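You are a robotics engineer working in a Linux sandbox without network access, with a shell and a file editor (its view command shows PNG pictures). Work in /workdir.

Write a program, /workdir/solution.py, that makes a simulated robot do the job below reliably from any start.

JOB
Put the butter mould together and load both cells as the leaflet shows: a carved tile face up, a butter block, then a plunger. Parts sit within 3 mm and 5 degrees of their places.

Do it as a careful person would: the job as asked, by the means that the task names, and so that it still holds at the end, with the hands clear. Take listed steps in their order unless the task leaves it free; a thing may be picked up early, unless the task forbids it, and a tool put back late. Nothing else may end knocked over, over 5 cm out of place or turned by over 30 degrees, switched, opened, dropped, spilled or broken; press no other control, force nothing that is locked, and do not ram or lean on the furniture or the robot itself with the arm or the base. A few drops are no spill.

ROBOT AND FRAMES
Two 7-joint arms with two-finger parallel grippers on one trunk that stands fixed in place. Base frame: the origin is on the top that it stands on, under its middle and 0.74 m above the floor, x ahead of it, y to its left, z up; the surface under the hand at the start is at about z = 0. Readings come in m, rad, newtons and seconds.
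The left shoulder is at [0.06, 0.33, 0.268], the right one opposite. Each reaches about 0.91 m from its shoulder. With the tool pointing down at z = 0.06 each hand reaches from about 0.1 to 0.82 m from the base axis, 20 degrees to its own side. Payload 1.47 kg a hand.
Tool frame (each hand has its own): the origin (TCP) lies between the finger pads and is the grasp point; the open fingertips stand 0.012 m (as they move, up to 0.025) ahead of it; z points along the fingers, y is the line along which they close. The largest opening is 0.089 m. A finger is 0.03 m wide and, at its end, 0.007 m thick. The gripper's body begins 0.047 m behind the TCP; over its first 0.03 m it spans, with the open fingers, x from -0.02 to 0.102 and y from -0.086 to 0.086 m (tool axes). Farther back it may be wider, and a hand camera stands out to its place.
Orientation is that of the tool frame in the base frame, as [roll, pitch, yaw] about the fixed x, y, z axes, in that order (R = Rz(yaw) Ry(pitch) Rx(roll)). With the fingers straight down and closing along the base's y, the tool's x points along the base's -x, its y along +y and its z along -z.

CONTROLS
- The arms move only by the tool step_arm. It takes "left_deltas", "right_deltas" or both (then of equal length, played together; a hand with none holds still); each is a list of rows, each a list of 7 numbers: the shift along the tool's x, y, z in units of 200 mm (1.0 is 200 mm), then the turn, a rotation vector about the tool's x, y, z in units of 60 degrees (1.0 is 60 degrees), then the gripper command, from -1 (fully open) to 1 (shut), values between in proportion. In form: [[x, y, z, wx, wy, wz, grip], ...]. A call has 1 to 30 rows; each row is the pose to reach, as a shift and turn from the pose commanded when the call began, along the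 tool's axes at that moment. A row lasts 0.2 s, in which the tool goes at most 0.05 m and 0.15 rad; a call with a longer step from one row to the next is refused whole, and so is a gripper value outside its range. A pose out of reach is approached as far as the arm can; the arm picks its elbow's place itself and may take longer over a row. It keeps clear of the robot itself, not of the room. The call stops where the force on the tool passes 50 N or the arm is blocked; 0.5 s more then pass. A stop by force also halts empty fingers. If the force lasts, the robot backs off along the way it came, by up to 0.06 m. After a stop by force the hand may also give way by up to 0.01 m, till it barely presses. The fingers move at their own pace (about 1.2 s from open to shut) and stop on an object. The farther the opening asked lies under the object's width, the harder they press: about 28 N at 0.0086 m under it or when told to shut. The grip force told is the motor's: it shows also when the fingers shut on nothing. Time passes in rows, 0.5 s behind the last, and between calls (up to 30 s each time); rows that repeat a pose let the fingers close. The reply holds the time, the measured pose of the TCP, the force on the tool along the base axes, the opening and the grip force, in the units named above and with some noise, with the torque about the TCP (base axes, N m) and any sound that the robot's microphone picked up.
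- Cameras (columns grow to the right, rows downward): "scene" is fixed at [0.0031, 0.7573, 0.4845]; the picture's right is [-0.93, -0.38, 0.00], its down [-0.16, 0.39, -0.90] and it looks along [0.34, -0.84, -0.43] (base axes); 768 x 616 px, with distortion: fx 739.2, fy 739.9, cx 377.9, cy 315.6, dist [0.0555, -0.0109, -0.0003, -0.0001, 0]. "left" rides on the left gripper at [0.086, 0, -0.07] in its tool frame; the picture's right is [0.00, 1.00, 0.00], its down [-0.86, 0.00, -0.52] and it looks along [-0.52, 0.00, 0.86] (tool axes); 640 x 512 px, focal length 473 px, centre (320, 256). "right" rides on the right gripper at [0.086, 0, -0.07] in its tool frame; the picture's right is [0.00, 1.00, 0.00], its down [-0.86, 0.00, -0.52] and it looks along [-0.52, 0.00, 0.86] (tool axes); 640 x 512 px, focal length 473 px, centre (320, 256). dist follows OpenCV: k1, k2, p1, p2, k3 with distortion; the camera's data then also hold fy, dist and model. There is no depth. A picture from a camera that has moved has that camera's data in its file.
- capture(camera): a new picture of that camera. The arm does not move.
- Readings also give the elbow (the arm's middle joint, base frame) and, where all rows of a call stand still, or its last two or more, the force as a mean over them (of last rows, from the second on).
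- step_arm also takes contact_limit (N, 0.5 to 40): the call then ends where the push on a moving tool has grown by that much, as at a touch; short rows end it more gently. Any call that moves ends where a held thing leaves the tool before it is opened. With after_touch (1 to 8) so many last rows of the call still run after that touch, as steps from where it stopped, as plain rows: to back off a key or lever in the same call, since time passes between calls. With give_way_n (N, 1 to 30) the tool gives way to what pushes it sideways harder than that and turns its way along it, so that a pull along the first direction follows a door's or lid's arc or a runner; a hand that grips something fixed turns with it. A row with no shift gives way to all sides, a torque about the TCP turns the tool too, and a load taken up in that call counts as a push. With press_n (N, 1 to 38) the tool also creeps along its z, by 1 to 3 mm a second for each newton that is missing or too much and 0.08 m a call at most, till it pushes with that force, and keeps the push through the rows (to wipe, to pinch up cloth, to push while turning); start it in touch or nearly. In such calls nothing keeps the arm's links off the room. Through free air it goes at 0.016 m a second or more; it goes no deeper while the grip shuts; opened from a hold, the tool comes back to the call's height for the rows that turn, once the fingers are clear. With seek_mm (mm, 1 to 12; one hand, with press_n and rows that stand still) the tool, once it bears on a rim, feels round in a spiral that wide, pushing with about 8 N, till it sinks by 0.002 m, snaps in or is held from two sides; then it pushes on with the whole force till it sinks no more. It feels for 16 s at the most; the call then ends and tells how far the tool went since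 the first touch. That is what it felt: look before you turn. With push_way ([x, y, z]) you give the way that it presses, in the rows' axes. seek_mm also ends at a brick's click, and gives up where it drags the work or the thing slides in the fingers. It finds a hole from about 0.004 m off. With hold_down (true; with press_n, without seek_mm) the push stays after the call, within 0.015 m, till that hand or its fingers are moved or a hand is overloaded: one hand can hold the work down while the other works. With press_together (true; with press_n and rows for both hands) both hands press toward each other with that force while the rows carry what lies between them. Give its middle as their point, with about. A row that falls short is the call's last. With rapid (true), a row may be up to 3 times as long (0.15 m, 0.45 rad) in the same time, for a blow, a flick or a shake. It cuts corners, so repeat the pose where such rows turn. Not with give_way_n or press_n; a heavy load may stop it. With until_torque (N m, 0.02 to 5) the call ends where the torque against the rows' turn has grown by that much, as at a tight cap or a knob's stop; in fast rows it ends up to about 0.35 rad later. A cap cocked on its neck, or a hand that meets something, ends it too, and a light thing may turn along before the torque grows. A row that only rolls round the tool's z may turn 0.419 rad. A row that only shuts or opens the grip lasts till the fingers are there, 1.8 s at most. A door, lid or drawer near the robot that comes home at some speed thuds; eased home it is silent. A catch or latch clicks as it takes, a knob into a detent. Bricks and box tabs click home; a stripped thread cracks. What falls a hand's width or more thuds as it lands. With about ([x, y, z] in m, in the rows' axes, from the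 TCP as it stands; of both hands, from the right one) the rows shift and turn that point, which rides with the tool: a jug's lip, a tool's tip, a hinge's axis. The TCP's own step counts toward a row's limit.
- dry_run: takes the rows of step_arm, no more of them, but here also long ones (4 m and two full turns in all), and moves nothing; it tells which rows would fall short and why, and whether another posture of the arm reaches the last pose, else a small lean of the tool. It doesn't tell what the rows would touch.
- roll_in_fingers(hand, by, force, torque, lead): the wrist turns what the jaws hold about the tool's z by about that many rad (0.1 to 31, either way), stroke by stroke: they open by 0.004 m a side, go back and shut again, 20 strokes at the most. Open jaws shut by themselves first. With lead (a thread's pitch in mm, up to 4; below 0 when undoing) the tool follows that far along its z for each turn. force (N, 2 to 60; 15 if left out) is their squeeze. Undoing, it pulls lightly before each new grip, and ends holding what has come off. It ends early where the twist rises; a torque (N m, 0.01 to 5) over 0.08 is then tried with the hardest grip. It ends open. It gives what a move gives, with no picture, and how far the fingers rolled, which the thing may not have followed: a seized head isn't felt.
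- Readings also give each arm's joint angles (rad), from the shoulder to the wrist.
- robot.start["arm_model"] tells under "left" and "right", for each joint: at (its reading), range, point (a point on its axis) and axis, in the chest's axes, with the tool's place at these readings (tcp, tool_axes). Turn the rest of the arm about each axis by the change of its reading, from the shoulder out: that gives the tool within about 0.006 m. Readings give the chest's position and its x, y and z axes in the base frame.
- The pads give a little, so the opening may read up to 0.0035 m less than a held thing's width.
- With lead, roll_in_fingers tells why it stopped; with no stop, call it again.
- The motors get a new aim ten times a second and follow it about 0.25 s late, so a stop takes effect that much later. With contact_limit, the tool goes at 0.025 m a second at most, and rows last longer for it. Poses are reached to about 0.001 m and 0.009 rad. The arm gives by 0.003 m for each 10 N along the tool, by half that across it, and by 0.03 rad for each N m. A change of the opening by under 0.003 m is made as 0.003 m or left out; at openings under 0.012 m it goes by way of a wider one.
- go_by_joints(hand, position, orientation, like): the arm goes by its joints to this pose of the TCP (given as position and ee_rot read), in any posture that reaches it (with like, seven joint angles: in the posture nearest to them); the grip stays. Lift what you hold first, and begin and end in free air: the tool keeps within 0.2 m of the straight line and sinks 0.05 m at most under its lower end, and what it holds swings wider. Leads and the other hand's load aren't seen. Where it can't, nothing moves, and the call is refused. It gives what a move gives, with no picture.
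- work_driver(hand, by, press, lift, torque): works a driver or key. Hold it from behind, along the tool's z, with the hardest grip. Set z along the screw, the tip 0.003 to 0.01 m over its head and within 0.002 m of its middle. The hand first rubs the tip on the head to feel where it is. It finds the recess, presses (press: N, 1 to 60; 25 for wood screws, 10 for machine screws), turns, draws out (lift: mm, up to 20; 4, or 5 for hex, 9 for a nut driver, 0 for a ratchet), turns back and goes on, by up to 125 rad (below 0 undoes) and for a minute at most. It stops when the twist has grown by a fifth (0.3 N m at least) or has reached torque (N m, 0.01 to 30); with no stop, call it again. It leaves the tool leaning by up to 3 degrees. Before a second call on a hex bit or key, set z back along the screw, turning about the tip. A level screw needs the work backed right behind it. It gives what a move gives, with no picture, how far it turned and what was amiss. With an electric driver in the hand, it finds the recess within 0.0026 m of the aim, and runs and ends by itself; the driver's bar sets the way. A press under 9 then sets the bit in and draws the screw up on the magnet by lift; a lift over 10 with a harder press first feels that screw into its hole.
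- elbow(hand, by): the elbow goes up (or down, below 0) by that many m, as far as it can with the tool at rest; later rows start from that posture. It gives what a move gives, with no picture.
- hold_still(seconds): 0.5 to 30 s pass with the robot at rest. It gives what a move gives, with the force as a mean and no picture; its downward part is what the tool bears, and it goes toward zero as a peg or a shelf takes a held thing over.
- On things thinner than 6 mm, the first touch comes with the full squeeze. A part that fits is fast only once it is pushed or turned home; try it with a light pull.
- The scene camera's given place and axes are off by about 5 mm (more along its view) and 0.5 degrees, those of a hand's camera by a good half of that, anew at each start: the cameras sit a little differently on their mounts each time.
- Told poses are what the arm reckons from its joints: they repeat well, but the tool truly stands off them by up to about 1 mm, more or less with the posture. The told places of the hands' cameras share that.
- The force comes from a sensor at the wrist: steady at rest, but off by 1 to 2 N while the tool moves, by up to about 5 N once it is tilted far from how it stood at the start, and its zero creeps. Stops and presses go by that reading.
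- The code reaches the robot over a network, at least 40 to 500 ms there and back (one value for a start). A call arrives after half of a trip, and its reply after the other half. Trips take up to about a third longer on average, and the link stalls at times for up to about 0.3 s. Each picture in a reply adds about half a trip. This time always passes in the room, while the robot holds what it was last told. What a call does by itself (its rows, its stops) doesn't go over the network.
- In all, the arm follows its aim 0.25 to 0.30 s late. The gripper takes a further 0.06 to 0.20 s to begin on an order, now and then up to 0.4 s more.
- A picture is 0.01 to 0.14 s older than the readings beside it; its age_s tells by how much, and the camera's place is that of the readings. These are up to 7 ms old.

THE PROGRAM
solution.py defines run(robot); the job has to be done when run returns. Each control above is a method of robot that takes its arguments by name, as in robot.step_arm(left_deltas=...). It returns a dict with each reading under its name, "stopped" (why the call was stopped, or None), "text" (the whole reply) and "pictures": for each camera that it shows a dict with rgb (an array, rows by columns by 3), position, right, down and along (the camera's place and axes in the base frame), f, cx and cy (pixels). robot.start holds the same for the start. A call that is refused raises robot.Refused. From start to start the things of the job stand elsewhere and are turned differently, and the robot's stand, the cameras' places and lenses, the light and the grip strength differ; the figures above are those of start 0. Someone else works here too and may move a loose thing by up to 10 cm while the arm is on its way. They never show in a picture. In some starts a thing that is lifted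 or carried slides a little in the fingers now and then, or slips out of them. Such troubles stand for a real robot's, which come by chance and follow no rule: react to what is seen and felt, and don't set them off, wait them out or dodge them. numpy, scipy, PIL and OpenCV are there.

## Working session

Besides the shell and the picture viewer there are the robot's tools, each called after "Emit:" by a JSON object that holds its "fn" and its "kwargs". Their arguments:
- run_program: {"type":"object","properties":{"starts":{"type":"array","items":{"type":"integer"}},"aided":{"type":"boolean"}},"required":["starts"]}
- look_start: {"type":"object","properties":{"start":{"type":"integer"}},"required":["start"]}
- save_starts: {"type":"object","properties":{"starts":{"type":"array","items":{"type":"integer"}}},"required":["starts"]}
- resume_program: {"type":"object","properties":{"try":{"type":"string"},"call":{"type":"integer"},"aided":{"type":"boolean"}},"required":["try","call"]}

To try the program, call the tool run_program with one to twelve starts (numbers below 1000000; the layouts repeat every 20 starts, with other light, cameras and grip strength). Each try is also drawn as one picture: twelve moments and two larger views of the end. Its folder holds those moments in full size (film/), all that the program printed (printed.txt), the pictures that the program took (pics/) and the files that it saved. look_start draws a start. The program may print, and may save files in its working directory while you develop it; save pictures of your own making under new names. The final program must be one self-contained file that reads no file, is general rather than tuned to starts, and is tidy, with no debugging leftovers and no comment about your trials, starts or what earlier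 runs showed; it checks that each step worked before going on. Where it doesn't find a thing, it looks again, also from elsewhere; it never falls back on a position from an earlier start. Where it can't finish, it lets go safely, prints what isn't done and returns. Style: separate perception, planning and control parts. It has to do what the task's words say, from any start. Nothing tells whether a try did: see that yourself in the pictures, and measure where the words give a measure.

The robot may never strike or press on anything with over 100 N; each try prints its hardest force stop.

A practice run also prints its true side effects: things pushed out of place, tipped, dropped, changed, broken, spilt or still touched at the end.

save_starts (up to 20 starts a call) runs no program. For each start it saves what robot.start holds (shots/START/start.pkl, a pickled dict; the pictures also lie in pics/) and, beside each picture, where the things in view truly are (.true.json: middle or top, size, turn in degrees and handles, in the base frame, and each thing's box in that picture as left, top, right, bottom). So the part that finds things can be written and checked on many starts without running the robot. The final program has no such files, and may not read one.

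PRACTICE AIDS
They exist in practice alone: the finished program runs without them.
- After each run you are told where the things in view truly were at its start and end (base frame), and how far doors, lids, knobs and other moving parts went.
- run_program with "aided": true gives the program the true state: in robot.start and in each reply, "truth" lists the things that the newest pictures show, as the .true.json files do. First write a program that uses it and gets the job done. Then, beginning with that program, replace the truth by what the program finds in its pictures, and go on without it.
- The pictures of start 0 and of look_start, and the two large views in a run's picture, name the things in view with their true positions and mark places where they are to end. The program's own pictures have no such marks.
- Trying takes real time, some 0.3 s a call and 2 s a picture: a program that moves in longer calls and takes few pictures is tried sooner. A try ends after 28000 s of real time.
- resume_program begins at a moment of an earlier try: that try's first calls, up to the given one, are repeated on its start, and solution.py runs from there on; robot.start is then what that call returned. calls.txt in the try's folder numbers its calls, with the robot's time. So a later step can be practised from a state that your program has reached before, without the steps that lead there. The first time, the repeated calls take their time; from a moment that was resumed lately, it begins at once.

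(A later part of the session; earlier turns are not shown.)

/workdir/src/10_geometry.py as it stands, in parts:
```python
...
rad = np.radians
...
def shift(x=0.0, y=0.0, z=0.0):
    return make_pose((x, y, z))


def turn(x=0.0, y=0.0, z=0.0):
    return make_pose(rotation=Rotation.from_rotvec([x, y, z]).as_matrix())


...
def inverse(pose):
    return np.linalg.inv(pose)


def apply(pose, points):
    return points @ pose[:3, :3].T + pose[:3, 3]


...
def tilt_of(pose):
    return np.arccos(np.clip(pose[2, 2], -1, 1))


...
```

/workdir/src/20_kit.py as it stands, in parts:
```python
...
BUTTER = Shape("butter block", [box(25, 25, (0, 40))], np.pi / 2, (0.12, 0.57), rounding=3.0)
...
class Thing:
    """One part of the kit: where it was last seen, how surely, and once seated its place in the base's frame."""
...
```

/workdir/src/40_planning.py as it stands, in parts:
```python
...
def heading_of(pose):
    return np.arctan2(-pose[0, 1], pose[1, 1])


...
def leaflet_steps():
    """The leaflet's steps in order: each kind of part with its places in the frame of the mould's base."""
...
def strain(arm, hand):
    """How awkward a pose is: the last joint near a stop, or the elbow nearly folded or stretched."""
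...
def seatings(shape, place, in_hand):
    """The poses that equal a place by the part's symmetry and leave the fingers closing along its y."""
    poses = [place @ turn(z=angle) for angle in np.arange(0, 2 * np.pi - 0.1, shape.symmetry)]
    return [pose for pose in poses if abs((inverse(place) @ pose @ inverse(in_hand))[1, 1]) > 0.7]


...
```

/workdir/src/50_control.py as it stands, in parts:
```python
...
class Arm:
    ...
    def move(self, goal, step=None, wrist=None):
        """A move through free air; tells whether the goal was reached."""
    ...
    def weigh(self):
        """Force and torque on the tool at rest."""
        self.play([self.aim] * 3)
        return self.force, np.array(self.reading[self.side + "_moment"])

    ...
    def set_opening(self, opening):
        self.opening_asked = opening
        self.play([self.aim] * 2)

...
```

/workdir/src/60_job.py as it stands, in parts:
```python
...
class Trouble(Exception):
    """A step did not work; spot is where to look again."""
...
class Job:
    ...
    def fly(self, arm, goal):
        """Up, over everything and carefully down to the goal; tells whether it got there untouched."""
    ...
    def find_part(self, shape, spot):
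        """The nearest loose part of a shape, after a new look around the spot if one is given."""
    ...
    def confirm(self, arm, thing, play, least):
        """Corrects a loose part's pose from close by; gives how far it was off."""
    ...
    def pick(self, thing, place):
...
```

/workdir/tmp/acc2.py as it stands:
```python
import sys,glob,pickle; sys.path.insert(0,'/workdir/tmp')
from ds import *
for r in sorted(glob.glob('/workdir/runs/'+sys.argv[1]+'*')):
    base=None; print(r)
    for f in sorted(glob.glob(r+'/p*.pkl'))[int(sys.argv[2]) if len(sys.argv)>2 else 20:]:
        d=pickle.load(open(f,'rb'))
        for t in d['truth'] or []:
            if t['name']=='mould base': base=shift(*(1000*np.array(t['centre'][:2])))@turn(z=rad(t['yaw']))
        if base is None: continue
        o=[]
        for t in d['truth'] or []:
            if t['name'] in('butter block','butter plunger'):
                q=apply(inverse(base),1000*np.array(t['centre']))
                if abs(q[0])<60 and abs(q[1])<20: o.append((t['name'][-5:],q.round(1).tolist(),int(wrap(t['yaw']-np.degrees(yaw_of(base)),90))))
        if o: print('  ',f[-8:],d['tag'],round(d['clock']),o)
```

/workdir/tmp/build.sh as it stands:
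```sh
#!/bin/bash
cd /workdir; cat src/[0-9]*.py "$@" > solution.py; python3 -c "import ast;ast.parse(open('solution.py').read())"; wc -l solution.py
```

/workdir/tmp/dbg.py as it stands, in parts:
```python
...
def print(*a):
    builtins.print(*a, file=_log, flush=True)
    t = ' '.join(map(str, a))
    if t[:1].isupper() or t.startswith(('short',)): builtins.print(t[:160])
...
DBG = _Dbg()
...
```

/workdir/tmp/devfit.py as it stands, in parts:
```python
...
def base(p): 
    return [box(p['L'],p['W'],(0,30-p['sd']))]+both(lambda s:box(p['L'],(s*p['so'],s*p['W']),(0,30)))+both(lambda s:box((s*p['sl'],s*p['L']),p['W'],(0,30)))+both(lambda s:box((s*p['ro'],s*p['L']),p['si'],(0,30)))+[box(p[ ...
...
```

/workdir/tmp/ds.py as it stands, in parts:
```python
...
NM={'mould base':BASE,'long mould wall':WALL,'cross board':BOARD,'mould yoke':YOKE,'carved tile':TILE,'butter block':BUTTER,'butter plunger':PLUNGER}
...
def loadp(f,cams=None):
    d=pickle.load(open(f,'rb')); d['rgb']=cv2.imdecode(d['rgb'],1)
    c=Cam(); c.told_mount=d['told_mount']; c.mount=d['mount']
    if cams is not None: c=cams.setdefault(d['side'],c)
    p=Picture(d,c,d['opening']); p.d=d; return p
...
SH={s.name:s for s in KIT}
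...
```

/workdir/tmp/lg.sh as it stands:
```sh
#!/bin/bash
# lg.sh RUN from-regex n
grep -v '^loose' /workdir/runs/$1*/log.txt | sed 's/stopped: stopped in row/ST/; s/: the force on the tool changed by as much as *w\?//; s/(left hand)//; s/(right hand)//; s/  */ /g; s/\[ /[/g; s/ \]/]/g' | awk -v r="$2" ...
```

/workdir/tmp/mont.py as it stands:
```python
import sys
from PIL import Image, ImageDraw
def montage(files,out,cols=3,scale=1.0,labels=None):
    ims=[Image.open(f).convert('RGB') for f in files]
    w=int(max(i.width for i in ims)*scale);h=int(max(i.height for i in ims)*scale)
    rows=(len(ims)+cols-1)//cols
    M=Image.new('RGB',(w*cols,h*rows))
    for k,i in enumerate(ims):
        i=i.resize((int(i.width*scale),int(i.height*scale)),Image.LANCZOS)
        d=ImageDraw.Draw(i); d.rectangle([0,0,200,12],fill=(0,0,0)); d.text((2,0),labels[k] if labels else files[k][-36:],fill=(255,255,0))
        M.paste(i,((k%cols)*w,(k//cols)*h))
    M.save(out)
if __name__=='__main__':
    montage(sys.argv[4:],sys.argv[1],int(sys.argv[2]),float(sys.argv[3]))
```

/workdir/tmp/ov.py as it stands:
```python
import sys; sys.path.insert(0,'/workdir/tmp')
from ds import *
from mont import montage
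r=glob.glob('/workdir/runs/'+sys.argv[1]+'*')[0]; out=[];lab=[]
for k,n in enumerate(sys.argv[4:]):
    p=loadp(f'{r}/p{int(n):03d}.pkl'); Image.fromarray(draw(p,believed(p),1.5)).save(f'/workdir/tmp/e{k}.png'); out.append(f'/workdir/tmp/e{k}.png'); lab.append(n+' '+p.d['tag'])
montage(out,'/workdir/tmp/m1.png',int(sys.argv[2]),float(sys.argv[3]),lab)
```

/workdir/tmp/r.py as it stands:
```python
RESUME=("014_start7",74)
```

Emit:
{"fn": "resume_program", "kwargs": {"try": "014_start7", "call": 431, "aided": true}}

```text
start 7: the program crashed; ended at 846 s after 146 calls; force stops 0; side effects: mould side is still touched; mould butter is still touched; picture: runs/022_start7/film.png
truly, at the start (base frame, m): mould base middle [0.266, -0.041, 0.015], turned -163.0 degrees; long mould wall middle [0.368, 0.321, 0.042], turned -73.0 degrees; long mould wall middle [0.321, 0.307, 0.042], turned 107.0 degrees; cross board middle [0.233, 0.269, 0.041], turned -73.0 degrees; cross board middle [0.247, 0.221, 0.041], turned -73.0 degrees; cross board middle [0.262, 0.174, 0.041], turned -73.0 degrees; mould yoke middle [0.207, 0.382, 0.022], turned -73.0 degrees; mould yoke middle [0.223, 0.329, 0.022], turned -73.0 degrees; carved tile middle [0.343, -0.234, 0.012], turned -81.0 degrees; butter block middle [0.351, -0.329, 0.024], turned -88.0 degrees; butter plunger middle [0.36, -0.423, 0.03], turned -85.0 degrees; carved tile middle [0.232, -0.264, 0.012], turned -104.0 degrees; butter block middle [0.236, -0.361, 0.024], turned 26.0 degrees; butter plunger middle [0.25, -0.433, 0.03], turned -80.0 degrees; print tray middle [0.296, -0.334, 0.006], turned -85.0 degrees; mould leaflet middle [0.626, 0.055, 0.133], turned -94.0 degrees
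truly, at the end (base frame, m): mould base middle [0.266, -0.041, 0.015], turned -163.0 degrees; long mould wall middle [0.256, -0.008, 0.058], turned -163.0 degrees; long mould wall middle [0.277, -0.075, 0.058], turned 17.0 degrees; cross board middle [0.329, -0.022, 0.067], turned -163.0 degrees; cross board middle [0.203, -0.061, 0.067], turned 17.0 degrees; cross board middle [0.266, -0.041, 0.067], turned 17.0 degrees; mould yoke middle [0.349, -0.016, 0.086], turned -163.0 degrees; mould yoke middle [0.183, -0.067, 0.086], turned -163.0 degrees; butter block middle [0.232, -0.049, 0.062], turned 18.0 degrees; butter plunger middle [0.36, -0.423, 0.03], turned -85.0 degrees; butter block middle [0.299, -0.031, 0.093], turned 17.0 degrees; butter plunger middle [0.25, -0.433, 0.03], turned -80.0 degrees; wall tray middle [0.287, 0.296, 0.006], turned -73.0 degrees; mould leaflet middle [0.626, 0.055, 0.133], turned -94.0 degrees; yellow t-shirt middle [0.26, 0.602, 0.022], its own corners (two of the hem, then the upper outer ends) [[0.283, 0.551, 0.003], [0.254, 0.606, 0.002], [0.322, 0.634, 0.001], [0.145, 0.558, 0.002]], the middle of its top edge [0.225, 0.647, 0.002], 22% lying open; print tray middle [0.296, -0.334, 0.006], turned -85.0 degrees
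Seen held [('butter', [-33.0, -1.6, 95.1], 0)] [0. 1. 0.]
Opened 51.5 51.1 [-0.7 -0.4  0.2] 8]
chest position: [0.0, 0.0, 0.268]
chest axes: [[1.0, 0.0, 0.0], [0.0, 1.0, 0.0], [0.0, 0.0, 1.0]]
Seen open [('butter', [-32.8, 2.5, 62.1], 0)] [0. 1. 0.]
Seen up [('butter', [-32.8, 2.5, 62.1], 0)] [0. 1. 0.]
Trying again: the butter block does not go in
Seen held [('butter', [-120.2, -295.2, 25.5], 1)] [ 0.2 -1.   0. ]
Opened 58 58.3 [-0.5  0.   0.6] 3]
chest position: [0.0, 0.0, 0.268]
chest axes: [[1.0, 0.0, 0.0], [0.0, 1.0, 0.0], [0.0, 0.0, 1.0]]
Seen open [('butter', [-119.3, -295.5, 24.5], 0)] [ 0.2 -1.   0. ]
Seen up [('butter', [-119.3, -295.5, 24.5], 0)] [ 0.2 -1.   0. ]
Seen held [('butter', [34.3, -0.4, 93.2], 0)] [ 0. -1. -0.]
Traceback (most recent call last):
  File "solution.py", line 1347, in run
    if k not in done: job.fit_part(sh, pl)
                      ~~~~~~~~~~~~^^^^^^^^
  File "solution.py", line 1371, in <lambda>
    Job.fit_part = lambda job, sh, pl: _fit(job, sh, pl) if sh is BUTTER else (_ for _ in ()).throw(Trouble('end'))
                                       ~~~~^^^^^^^^^^^^^
  File "solution.py", line 1250, in fit_part
    return self.inspect(self.working, self.put(place))
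                                      ~~~~~~~~^^^^^^^
  File "solution.py", line 1222, in put
    self.let_go(arm, handling.width + 2 * handling.gaps[1])
    ~~~~~~~~~~~^^^^^^^^^^^^^^^^^^^^^^^^^^^^^^^^^^^^^^^^^^^^
  File "solution.py", line 1364, in let_go
    for o in VARIANTS.pop(0):
             ~~~~~~~~~~~~^^^
IndexError: pop from empty list
```

```bash
cd /workdir && tmp/lg.sh 022 '^butter' 75 170; python3 tmp/acc2.py 022 0
```

```text
butter block right at 648.7 picture 0 cost 0.7 lean 0 wrist 88 r 291
 hover [-0.64 -0.14 0.25 -0. 0. 0.76] [1.0] 60
 down [0.15 -0.06 0.5 -0. 0. -0.11] [1.0] 60
 shut 47.5 6.2 [-0.2 -0.2 1.] [0.45 0.12 0.04 -0.03 0.29 -0.3] [0.344, -0.232, -0.382, 2.875, -0.173, 0.49, -1.508]
 held tight [-0.03 0.38 -0.14 0. 0.01 -0.02] 0.9 0.9 51 *
 held wide [-2.92 -0.2 1.94 0.01 -0.31 -0.04] 0.79 0.81 49 
 base [-0.8 1.23 -0.02 -0.01 -0. 0.29] 0.77 300
 settled 0 0.52
 bears [0.4 -0.6 0.6] [0.09 0.06 0.]
 down to [-0.32 -0.31 31.77 0.01 -0.03 -0.27] [-0.4 -0.5 -0.6] [0.06, -0.05, -0.01]
Seen held [('butter', [-33.0, -1.6, 95.1], 0)] [0. 1. 0.]
Opened 51.5 51.1 [-0.7 -0.4 0.2] 8]
chest position: [0.0, 0.0, 0.268]
chest axes: [[1.0, 0.0, 0.0], [0.0, 1.0, 0.0], [0.0, 0.0, 1.0]]
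Seen open [('butter', [-32.8, 2.5, 62.1], 0)] [0. 1. 0.]
Seen up [('butter', [-32.8, 2.5, 62.1], 0)] [0. 1. 0.]
 base [0.47 0.21 -0.01 -0. 0.01 0.08] 0.87 538
 check [0.07 0.38 -0.22 -0.23 0.26 1.14] 0.88 31 1.0 1.1
butter block right at 680.9 picture 7 cost 1.8 lean -18 wrist 145 r 179
 hover [-0.61 1.22 1.05 0. 0. 0.17] [1.0] 60
 down [0.2 0.1 0.6 0. -0. -0.05] [1.0] 60
 shut 47.5 5.8 [-0.4 0.2 1.4] [0.09 -0.11 0.45 -0.17 0.3 0.11] [-0.058, -0.433, 0.052, 3.002, -0.161, 0.853, -0.351]
 held tight [-0.08 0.33 -0.09 0.01 0. -0.03] 0.65 0.64 49 
 held wide [-3.08 -0.26 2.59 0.01 -3.62 -0.05] 1.0 1.0 49 *
 base [0.58 -0.41 -0.25 0.01 -0.01 -0.09] 0.64 200
 settled 0 0.71
 bears [0. 0.7 -0.2] [-0.11 0.02 0.04]
 ST 3 as asked; the comma [304.3 -29. 152.1] [-0.1 0.3 -0.4] 47.5
 down to [-0.82 0.38 56.97 -0.08 0.01 0.11] [-0.1 0.3 -0.4] [-0.06, -0.03, 0.0]
 held tight [0.12 -0.04 -0.77 0. 0.03 -0.04] 0.85 0.86 49 
 held wide [0.08 -0.06 -0.7 0. 3.13 -0.04] 1.0 1.0 49 *
 base [0.67 0.16 0.08 -0. 0. -0.01] 0.7 217
 settled 1 0.65
 bears [-0.3 -0.3 0.4] [0.05 -0.05 -0.01]
 ST 3 as asked; the comma [306.5 -28.5 151.] [-0.3 0. -0.5] 47.5
 down to [0.29 0.17 56.67 -0.08 -0.2 -0.24] [-0.3 0. -0.5] [0.0, -0.06, 0.0]
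 held tight [-0.09 -0.01 -2.48 -0. 0.02 0.01] 0.92 0.93 49 *
 held wide [-1.5 -0. -0.52 0. 4.11 -0.04] 1.0 1.0 49 
 base [0.55 -0.31 -0.26 0. -0. -0.06] 0.71 218
 settled 0 0.79
 bears [-0.3 -0.1 -0.1] [0.02 -0.03 0.]
 ST 3 as asked; the comma [309.2 -27.9 149.2] [0. -0.1 -0.5] 47.5
 down to [1.15 0.25 57.65 -0.03 0.07 0.37] [0. -0.1 -0.5] [0.01, -0.02, -0.01]
 held tight [-0.03 -0.05 0.5 0. 0.01 -0.04] 0.74 0.75 49 *
 held wide [-2.73 -0.01 1.19 -0.01 8.39 0.17] 1.0 1.0 48 
 base [-0.31 0.25 -0. -0. 0. -0.02] 0.76 215
 settled 1 0.58
 bears [0.3 0. 0.3] [0. 0.03 0.]
 ST 4 as asked; the comma [307.2 -27.4 146.8] [-0.3 0. 0.] 47.5
 down to [0.83 0.28 54.72 -0.03 -0.12 0.14] [-0.3 0. 0.] [0.0, -0.07, 0.0]
 held tight [0.02 0.09 -1.56 0. 0.01 -0.03] 0.62 0.64 49 
 held wide [-5.45 0.17 -0.67 0. 15.7 -0.02] 1.0 1.0 47 *
 base [0.29 -0.01 0.07 -0. 0. -0.02] 0.71 223
 settled 1 0.55
 ST 7 as asked; the comma [314.4 -25.7 148.8] [-0.6 -0.1 1.3] 47.5
 down to [0.01 0.65 60.55 0.04 0.06 -0.07] [-0.6 -0.1 1.3] [0.03, -0.17, 0.02]
 held tight [0.05 0.02 -0.04 0. 0.01 -0.] 0.89 0.92 47 *
 held wide [-3.2 0.03 1.44 0.01 8.14 -0.02] 1.0 1.0 32 
 base [-0.75 -0.09 -0.04 -0.01 0. 0.27] 0.88 161
 settled 0 0.99
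 ST 7 as asked; the comma [315. -26.8 148.6] [-0.3 0.1 1.6] 47.5
 down to [0.06 0.17 60.44 0. 0.04 -0.32] [-0.3 0.1 1.6] [0.01, -0.12, 0.04]
 held tight [0.02 0. 0.01 0. 0.01 0.01] 0.87 0.9 47 *
 held wide [-3.59 0. 1.68 0.01 8.69 -0.02] 1.0 1.0 32 
 base [-0.03 -0.03 -0.17 0. 0. -0.01] 0.89 162
 settled 1 0.6
 ST 7 as asked; the comma [315.2 -25.3 148.8] [-0.3 0. 1.5] 47.5
 down to [0.85 0.48 60.76 0.01 -0.09 0.32] [-0.3 0. 1.5] [0.02, -0.12, 0.03]
 held tight [-0. -0. -0.01 0. 0.02 0.02] 0.86 0.9 47 *
 held wide [-3.25 0.02 1.44 0. 8.05 -0.01] 1.0 1.0 32 
 base [-0.02 0.35 -0.02 0. 0. 0.01] 0.88 160
 settled 0 0.85
 ST 7 as asked; the comma [316.3 -24.9 148.6] [-0.6 -0.2 1.5] 47.5
 down to [0.24 0.39 60.59 0.06 -0.1 -0.26] [-0.6 -0.2 1.5] [0.03, -0.17, 0.02]
 held tight [-0.04 -0. -0.01 0. 0.03 0.01] 0.81 0.85 47 *
/workdir/runs/022_start7
   p003.pkl over 667 [('block', [33.8, 1.2, 137.0], 0)]
   p004.pkl held 676 [('block', [35.1, 1.8, 95.0], 0)]
   p005.pkl open 677 [('block', [34.9, -2.3, 62.0], 2)]
   p006.pkl up 681 [('block', [34.9, -2.3, 62.0], 1)]
   p007.pkl check 681 [('block', [34.9, -2.3, 62.0], 1)]
   p008.pkl hover 691 [('block', [34.9, -2.3, 62.0], 1)]
   p009.pkl down 694 [('block', [34.9, -2.3, 62.0], 1)]
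   p010.pkl over 703 [('block', [34.9, -2.3, 62.0], 1), ('block', [-31.6, -0.8, 137.0], 1)]
   p011.pkl over 711 [('block', [34.9, -2.3, 62.0], 1), ('block', [-37.6, 0.0, 140.0], 0)]
   p012.pkl over 722 [('block', [34.9, -2.3, 62.0], 1), ('block', [-36.4, 0.7, 140.0], 0)]
   p013.pkl over 730 [('block', [34.9, -2.3, 62.0], 1), ('block', [-37.4, 1.0, 138.0], 0)]
   p014.pkl over 740 [('block', [34.9, -2.3, 62.0], 1), ('block', [-37.6, 0.0, 138.0], 0)]
   p015.pkl over 749 [('block', [34.9, -2.3, 62.0], 1), ('block', [-39.6, 0.6, 137.0], 0)]
   p016.pkl over 755 [('block', [34.9, -2.3, 62.0], 1), ('block', [-38.3, 1.3, 137.0], 1)]
   p017.pkl over 763 [('block', [34.9, -2.3, 62.0], 1), ('block', [-38.6, 0.3, 137.0], 0)]
   p018.pkl over 769 [('block', [34.9, -2.3, 62.0], 1), ('block', [-38.6, 0.3, 137.0], 1)]
   p019.pkl over 777 [('block', [34.9, -2.3, 62.0], 1), ('block', [-37.4, 1.0, 137.0], 0)]
   p020.pkl over 783 [('block', [34.9, -2.3, 62.0], 1), ('block', [-38.6, 0.3, 137.0], 0)]
   p021.pkl held 800 [('block', [34.9, -2.3, 62.0], 1)]
   p022.pkl open 802 [('block', [34.9, -2.3, 62.0], 1)]
   p023.pkl up 805 [('block', [34.9, -2.3, 62.0], 1)]
   p024.pkl view 813 [('block', [34.9, -2.3, 62.0], 1)]
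   p025.pkl hover 823 [('block', [34.9, -2.3, 62.0], 1)]
   p026.pkl down 826 [('block', [34.9, -2.3, 62.0], 1)]
   p027.pkl over 835 [('block', [34.9, -2.3, 62.0], 1), ('block', [-33.5, -0.2, 136.0], 0)]
   p028.pkl held 846 [('block', [34.9, -2.3, 62.0], 1), ('block', [-34.5, 0.1, 93.0], 0)]
```

```bash
cd /workdir && python3 tmp/ov.py 022 3 0.62 3 4 5 10 11 28; python3 - <<'E'
import sys,glob; sys.path.insert(0,'/workdir/tmp')
from ds import *
for r,ns in (('019_start100',(60,64)),('019_start114',(56,60)),('019_start115',(56,60)),('022_start7',(5,))):
    for n in ns:
        p=loadp(f'/workdir/runs/{r}/p{n:03d}.pkl')
        T={t['name']:t for t in p.d['truth']}
        yaw=T['mould base']['yaw'] if 'mould base' in T else None
        print(r,n,yaw,(turn(z=-rad(yaw))@p.tool)[:3,1].round(1),[round(t['yaw']-yaw)%360 for t in p.d['truth'] if t['name']=='carved tile'],[round(t['yaw']-yaw)%360 for t in p.d['truth'] if t['name']=='butter block'])
E
```

```text
019_start100 60 12.0 [-0. -1.  0.] [180, 180] [180, 64]
019_start100 64 12.0 [-0. -1. -0.] [180, 180] [180, 90]
019_start114 56 168.0 [ 0. -1.  0.] [180, 270] [182, 330]
019_start114 60 168.0 [ 0. -1.  0.] [180, 270] [182, 180]
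019_start115 56 -87.0 [-0.  1. -0.] [0, 359] [90, 93]
019_start115 60 -87.0 [-0.  1.  0.] [0, 359] [90, 180]
022_start7 5 -163.0 [ 0. -1. -0.] [] [182, 189]
```

View /workdir/tmp/m1.png

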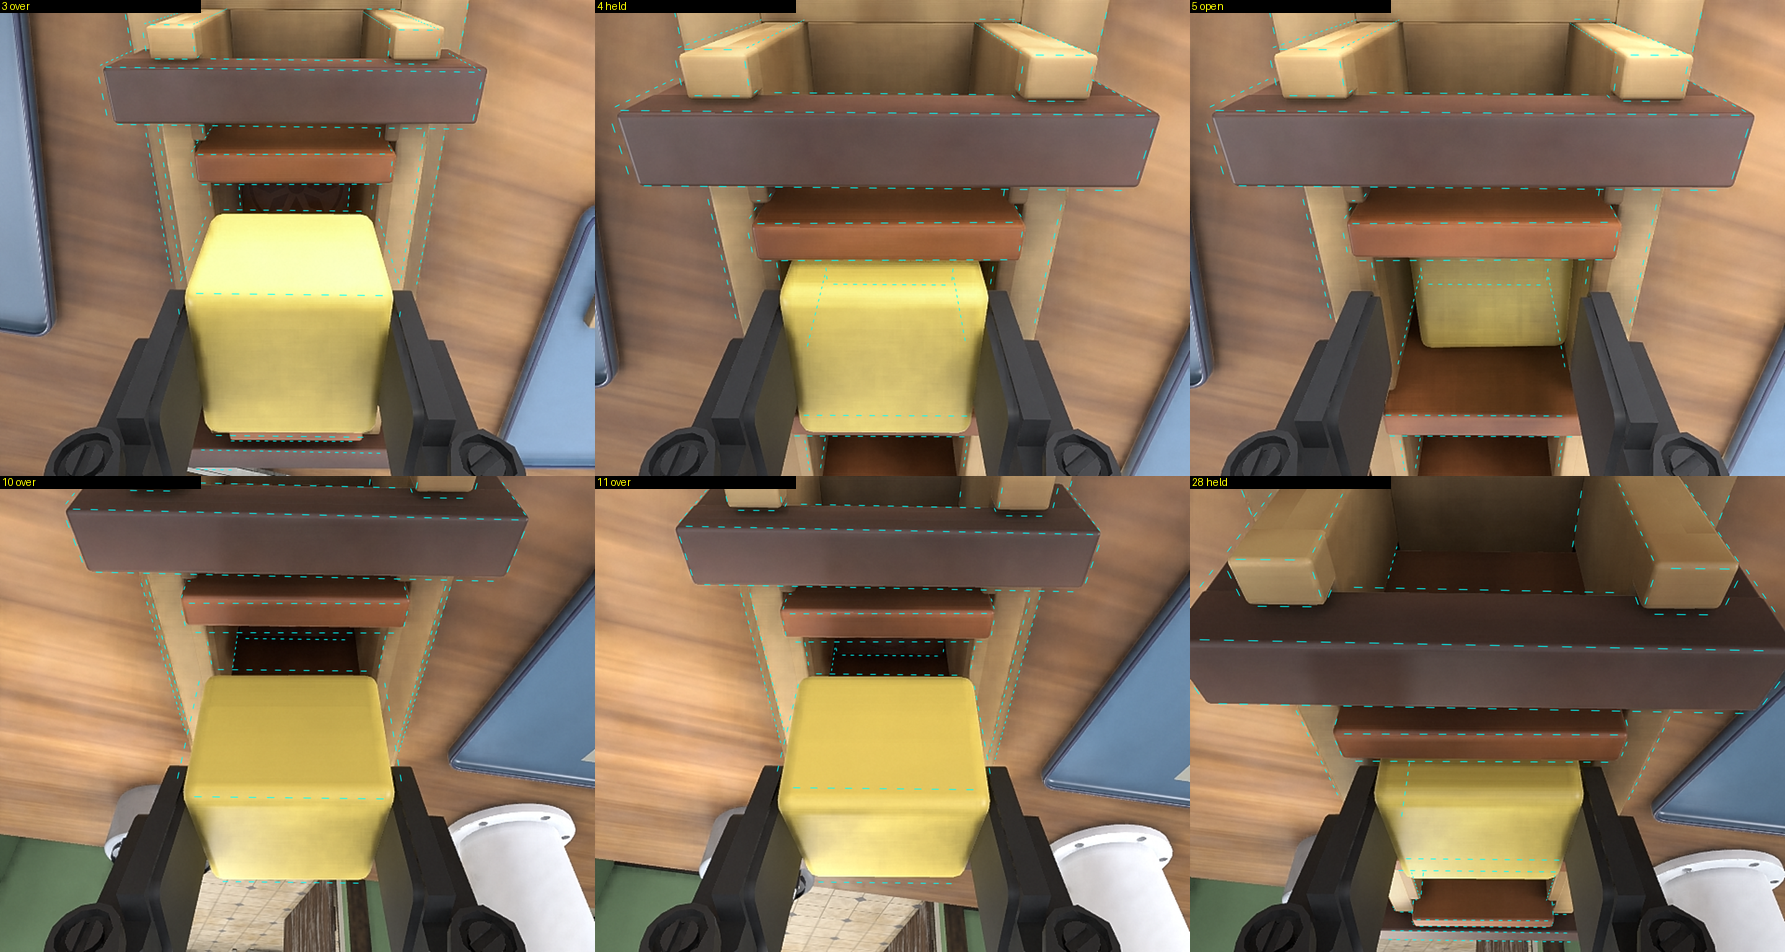

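```bash
cd /workdir && grep -n "picture" runs/019_start114/log.txt | head -8; grep -n "capture" runs/019_start114/calls.txt | sed -n 18,30p; sed -n 95,112p runs/019_start114/calls.txt | cut -c1-150
```

```text
5:carved tile right at 51.2 picture 14 cost 0.6 lean 0 wrist 99 r 380
18:carved tile right at 113.7 picture 18 cost 0.9 lean -6 wrist 102 r 239
37:long wall left at 163.3 picture 23 cost 0.7 lean 0 wrist 92 r 380
50:long wall left at 197.8 picture 27 cost 0.6 lean 0 wrist 92 r 330
63:cross board left at 234.0 picture 31 cost 0.4 lean 0 wrist 208 r 265
78:cross board left at 274.9 picture 35 cost 0.4 lean 0 wrist 198 r 246
93:cross board left at 313.8 picture 39 cost 0.3 lean 0 wrist 186 r 236
116:yoke left at 362.1 picture 44 cost 0.2 lean 0 wrist 171 r 246
55:55 114.0 s capture
59:59 122.0 s capture
62:62 125.5 s capture
68:68 137.2 s capture
73:73 143.8 s capture
79:79 153.9 s capture
84:84 165.5 s capture
87:87 169.9 s capture
93:93 181.8 s capture
103:103 198.1 s capture
106:106 203.1 s capture
109:109 207.4 s capture
115:115 220.1 s capture
95 184.7 s step_arm
96 185.9 s step_arm
97 187.3 s step_arm
98 189.5 s step_arm
99 190.9 s step_arm
100 193.6 s step_arm
101 195.2 s step_arm
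102 197.8 s step_arm
103 198.1 s capture
104 201.6 s step_arm
105 202.8 s step_arm
106 203.1 s capture
107 204.4 s step_arm
108 207.2 s step_arm
109 207.4 s capture
110 209.4 s step_arm
111 211.0 s step_arm
112 212.9 s step_arm
```

```bash
cd /workdir && cat > tmp/x_drop.py <<'E'

def butter_truth(job, arm):
    d = arm.robot.capture(camera=arm.side)
    b = inverse(job.scene.base.pose)
    out = {}
    for t in d['truth']:
        q = apply(b, 1000 * np.array(t['centre']))
        if t['name'] in ('butter block', 'carved tile') and np.abs(q - [-33, 0, 0])[:2].max() < 15: out[t['name'][:6]] = q.round(1)
    return out
def drop_test(job):
    s = job.scene
    place = leaflet_steps()[4][1][0]
    thing = job.find_part(BUTTER, None)
    for k, height in enumerate([31, 31, 31, 22, 22, 22, 16, 16, 16, 10]):
        job.pick(thing, s.base.pose @ place)
        load = job.load; arm = load.arm
        seat = min(seatings(BUTTER, place, load.in_hand), key=lambda pose: strain(arm, s.base.pose @ pose @ inverse(load.in_hand)))
        goal = shift(z=height) @ s.base.pose @ seat @ inverse(load.in_hand)
        job.fly(arm, goal) if k == 0 else arm.move(goal, 10)
        arm.weigh()
        t0 = butter_truth(job, arm)
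        arm.set_opening(58)
        job.load = None
        arm.set_opening(61)
        thing = Thing(BUTTER, s.base.pose @ seat); s.loose.append(thing)
        t1 = butter_truth(job, arm)
        DBG.tag = 'dropped'
        job.confirm(arm, thing, 8, 0.3)
        print('Drop', height, 'fit', (inverse(s.base.pose) @ thing.pose)[:3, 3].round(1), 'truth', t0['butter'], t1['butter'] - t0['butter'], t1.get('carved'))
Job.fit_part = lambda job, sh, pl: (drop_test(job), (_ for _ in ()).throw(Trouble('end')))
E
echo 'RESUME=("019_start114",24)' > tmp/r.py; tmp/build.sh tmp/dbg.py tmp/resume.py tmp/r.py tmp/x_drop.py
```

```text
1382 solution.py
```

Emit:
{"fn": "resume_program", "kwargs": {"try": "019_start114", "call": 79, "aided": true}}

```text
start 114: the program ran to its end; ended at 229 s after 52 calls; force stops 0; side effects: none; picture: runs/023_start114/film.png
truly, at the start (base frame, m): mould base middle [0.359, -0.068, 0.015], turned 168.0 degrees; long mould wall middle [0.428, 0.231, 0.042], turned -103.0 degrees; long mould wall middle [0.379, 0.243, 0.042], turned 77.0 degrees; cross board middle [0.284, 0.255, 0.041], turned -103.0 degrees; cross board middle [0.273, 0.206, 0.041], turned -103.0 degrees; cross board middle [0.261, 0.157, 0.041], turned -103.0 degrees; mould yoke middle [0.318, 0.365, 0.022], turned -103.0 degrees; mould yoke middle [0.306, 0.311, 0.022], turned -103.0 degrees; carved tile middle [0.434, -0.264, 0.012], turned -89.0 degrees; butter block middle [0.43, -0.359, 0.024], turned -96.0 degrees; butter plunger middle [0.425, -0.453, 0.03], turned -93.0 degrees; carved tile middle [0.294, -0.283, 0.012], turned 0.0 degrees; butter block middle [0.183, -0.454, 0.02], turned 138.0 degrees; butter plunger middle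 [0.315, -0.448, 0.03], turned -88.0 degrees; wall tray middle [0.345, 0.251, 0.006], turned -103.0 degrees; print tray middle [0.375, -0.356, 0.006], turned -93.0 degrees
truly, at the end (base frame, m): mould base middle [0.359, -0.068, 0.015], turned 168.0 degrees; long mould wall middle [0.428, 0.231, 0.042], turned -103.0 degrees; long mould wall middle [0.379, 0.243, 0.042], turned 77.0 degrees; cross board middle [0.284, 0.255, 0.041], turned -103.0 degrees; cross board middle [0.273, 0.206, 0.041], turned -103.0 degrees; cross board middle [0.261, 0.157, 0.041], turned -103.0 degrees; mould yoke middle [0.318, 0.365, 0.022], turned -103.0 degrees; mould yoke middle [0.306, 0.311, 0.022], turned -103.0 degrees; carved tile middle [0.391, -0.075, 0.034], turned -13.0 degrees; butter block middle [0.402, -0.029, 0.056], turned 167.0 degrees; butter plunger middle [0.425, -0.453, 0.03], turned -93.0 degrees; carved tile middle [0.327, -0.062, 0.034], turned 78.0 degrees; butter block middle [0.183, -0.454, 0.02], turned 138.0 degrees; butter plunger middle [0.315, -0.448, 0.03], turned -88.0 degrees; yellow t-shirt middle [0.31, 0.552, 0.022], its own corners (two of the hem, then the upper outer ends) [[0.333, 0.501, 0.003], [0.304, 0.556, 0.002], [0.372, 0.584, 0.001], [0.195, 0.508, 0.002]], the middle of its top edge [0.275, 0.597, 0.002], 22% lying open; print tray middle [0.375, -0.356, 0.006], turned -93.0 degrees
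Drop 31 fit [-37.3  -0.3  42. ] truth [-32.1  -0.3  93.7] [ -5.1   0.  -31. ] [-33.3   0.5  34.7]
Drop 31 fit [-30.5  -0.3  42. ] truth [-32.1  -0.3  92.7] [  1.    0.2 -30. ] [-33.3   0.5  34.7]
Not done the butter block is not where it was seen
```

```bash
cd /workdir && sed -i 's/enumerate(\[31, 31, 31, 22, 22, 22, 16, 16, 16, 10\])/enumerate([10, 10, 15, 15, 15, 15, 18, 18, 18, 18, 21, 21, 21, 21, 24, 24, 24, 24])/' tmp/x_drop.py && tmp/build.sh tmp/dbg.py tmp/resume.py tmp/r.py tmp/x_drop.py
```

```text
1382 solution.py
```

Emit:
{"fn": "resume_program", "kwargs": {"try": "019_start114", "call": 79, "aided": true}}

```text
start 114: the program ran to its end; ended at 362 s after 146 calls; force stops 0; side effects: none; picture: runs/024_start114/film.png
truly, at the start (base frame, m): mould base middle [0.359, -0.068, 0.015], turned 168.0 degrees; long mould wall middle [0.428, 0.231, 0.042], turned -103.0 degrees; long mould wall middle [0.379, 0.243, 0.042], turned 77.0 degrees; cross board middle [0.284, 0.255, 0.041], turned -103.0 degrees; cross board middle [0.273, 0.206, 0.041], turned -103.0 degrees; cross board middle [0.261, 0.157, 0.041], turned -103.0 degrees; mould yoke middle [0.318, 0.365, 0.022], turned -103.0 degrees; mould yoke middle [0.306, 0.311, 0.022], turned -103.0 degrees; carved tile middle [0.434, -0.264, 0.012], turned -89.0 degrees; butter block middle [0.43, -0.359, 0.024], turned -96.0 degrees; butter plunger middle [0.425, -0.453, 0.03], turned -93.0 degrees; carved tile middle [0.294, -0.283, 0.012], turned 0.0 degrees; butter block middle [0.183, -0.454, 0.02], turned 138.0 degrees; butter plunger middle [0.315, -0.448, 0.03], turned -88.0 degrees; wall tray middle [0.345, 0.251, 0.006], turned -103.0 degrees; print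 tray middle [0.375, -0.356, 0.006], turned -93.0 degrees
truly, at the end (base frame, m): mould base middle [0.359, -0.068, 0.015], turned 168.0 degrees; long mould wall middle [0.428, 0.231, 0.042], turned -103.0 degrees; long mould wall middle [0.379, 0.243, 0.042], turned 77.0 degrees; cross board middle [0.284, 0.255, 0.041], turned -103.0 degrees; cross board middle [0.273, 0.206, 0.041], turned -103.0 degrees; cross board middle [0.261, 0.157, 0.041], turned -103.0 degrees; mould yoke middle [0.318, 0.365, 0.022], turned -103.0 degrees; mould yoke middle [0.306, 0.311, 0.022], turned -103.0 degrees; carved tile middle [0.392, -0.076, 0.034], turned -12.0 degrees; butter block middle [0.388, -0.087, 0.062], turned -9.0 degrees; butter plunger middle [0.425, -0.453, 0.03], turned -93.0 degrees; carved tile middle [0.327, -0.062, 0.034], turned 78.0 degrees; butter block middle [0.183, -0.454, 0.02], turned 138.0 degrees; butter plunger middle [0.315, -0.448, 0.03], turned -88.0 degrees; yellow t-shirt middle [0.31, 0.552, 0.022], its own corners (two of the hem, then the upper outer ends) [[0.333, 0.501, 0.003], [0.304, 0.556, 0.002], [0.372, 0.584, 0.001], [0.195, 0.508, 0.002]], the middle of its top edge [0.275, 0.597, 0.002], 22% lying open; print tray middle [0.375, -0.356, 0.006], turned -93.0 degrees
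Drop 10 fit [-31.6   0.9  41.7] truth [-31.1  -0.1  73.7] [ -0.2   1.  -11. ] [-34.2   0.3  34.7]
Drop 10 fit [-32.8  -0.9  41.8] truth [-32.3   0.7  72.7] [  0.4  -1.9 -10. ] [-34.2   0.3  34.7]
Drop 15 fit [-36.7   2.3  41.7] truth [-32.3   0.7  77.7] [ -3.3   1.4 -15. ] [-34.2   0.3  34.7]
Drop 15 fit [-38.6   2.6  41.5] truth [-32.3   0.7  77.7] [ -5.5   1.9 -15. ] [-34.2   0.3  34.7]
Drop 15 fit [-31.6   0.7  41.8] truth [-31.3   0.9  77.7] [  0.   0. -15.] [-34.2   0.3  34.7]
Drop 15 fit [-33.6   0.3  41.8] truth [-32.3   0.7  77.7] [ -1.   -0.2 -15. ] [-34.2   0.3  34.7]
Drop 18 fit [-32.7   0.2  41.6] truth [-32.3   0.7  80.7] [  0.   0. -18.] [-34.2   0.3  34.7]
Drop 18 fit [-32.4   3.5  41.9] truth [-32.3   0.7  80.7] [  0.4   3.1 -18. ] [-34.2   0.3  34.7]
Drop 18 fit [-33.2  -2.9  41.7] truth [-32.3   0.7  80.7] [ -0.3  11.2 -18. ] [-34.2   0.3  34.7]
Not done the butter block is not where it was seen
```

```bash
cd /workdir && cat > tmp/held_truth.py <<'E'
import sys,glob; sys.path.insert(0,'/workdir/tmp')
from ds import *
for r in sorted(sum([glob.glob('/workdir/runs/'+a+'*') for a in sys.argv[1:]],[])):
    prev=None
    for f in sorted(glob.glob(r+'/p*.pkl')):
        d=pickle.load(open(f,'rb'))
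        if d['tag']!='over' or not d.get('load') or not d['truth']: prev=None; continue
        p=loadp(f); sh=SH[d['load'][0]]; pose=p.tool@d['load'][1]; c=apply(pose,sh.centre)
        T=[t for t in d['truth'] if NM.get(t['name']) is sh]
        if not T: continue
        t=min(T,key=lambda t:np.linalg.norm(1000*np.array(t['centre'])-c))
        e=1000*np.array(t['centre'])-c
        if prev is None and (np.linalg.norm(e)>2.6 or t['tilt']>=2):
            h=heading_of(p.tool)
            print(r[-12:],f[-7:-4],sh.name,(turn(z=-h)[:3,:3]@e).round(1),'tilt',t['tilt'],'believed',round(np.degrees(tilt_of(pose)),1),'lean',round(np.degrees(np.arccos(-p.tool[2,2]))))
        prev=1
E
python3 tmp/held_truth.py 01 02
```

```text
s/012_start0 030 long wall [-0.1  0.5 -3.9] tilt 0 believed 0.2 lean 0
s/012_start0 034 cross board [  0.4  -1.3 -11.2] tilt 1 believed 0.2 lean 0
s/014_start0 021 carved tile [ 0.1 -1.  -3.3] tilt 0 believed 0.4 lean 0
s/014_start0 029 long wall [  0.5  -0.3 -12.4] tilt 0 believed 0.1 lean 0
s/014_start0 038 cross board [ 1.5 -1.  -3.1] tilt 1 believed 0.3 lean 0
s/014_start0 059 yoke [-1.3 -1.3 -3.3] tilt 0 believed 0.3 lean 18
s/014_start7 033 cross board [-2.1 -0.2  1.5] tilt 0 believed 0.2 lean 0
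s/014_start7 042 cross board [-2.6 -1.  -0. ] tilt 0 believed 0.2 lean 18
s/014_start7 046 yoke [-3.7 -0.2  0.7] tilt 1 believed 0.2 lean 18
s/014_start7 057 yoke [-3.7  0.   0.8] tilt 1 believed 0.2 lean 18
s/014_start7 061 yoke [-3.3 -0.5  1.3] tilt 1 believed 0.3 lean 24
s/014_start7 072 yoke [-3.7 -0.8  1.1] tilt 0 believed 0.5 lean 24
019_start100 027 long wall [-1.6  0.5 -3.3] tilt 0 believed 0.1 lean 0
019_start100 035 cross board [-2.4  0.8  0.6] tilt 0 believed 0.2 lean 0
019_start100 044 cross board [-2.1  2.   0.3] tilt 0 believed 0.2 lean 0
019_start105 029 long wall [ 1.3 -0.1 -3.3] tilt 1 believed 0.4 lean 0
019_start115 027 long wall [ 2.8 -0.5 -8.3] tilt 0 believed 0.2 lean 0
019_start115 031 long wall [2.6 0.  1.9] tilt 0 believed 0.2 lean 0
019_start115 043 cross board [1.7 1.4 1.4] tilt 0 believed 0.3 lean 0
019_start115 047 yoke [ 1.   1.6 -8.1] tilt 2 believed 0.3 lean 0
019_start115 051 yoke [0.1 1.2 2.6] tilt 0 believed 0.1 lean 0
019_start116 025 long wall [-0.8  2.3  1.7] tilt 0 believed 0.1 lean 0
019_start116 055 long wall [-1.9  1.7  1. ] tilt 0 believed 0.2 lean 0
019_start116 071 long wall [  1.4   1.3 -10.8] tilt 1 believed 0.3 lean 0
019_start119 017 carved tile [ 2.6 -0.5  0.5] tilt 0 believed 0.3 lean 0
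019_start119 038 cross board [ 1.4  1.  -2.3] tilt 1 believed 0.3 lean 0
```

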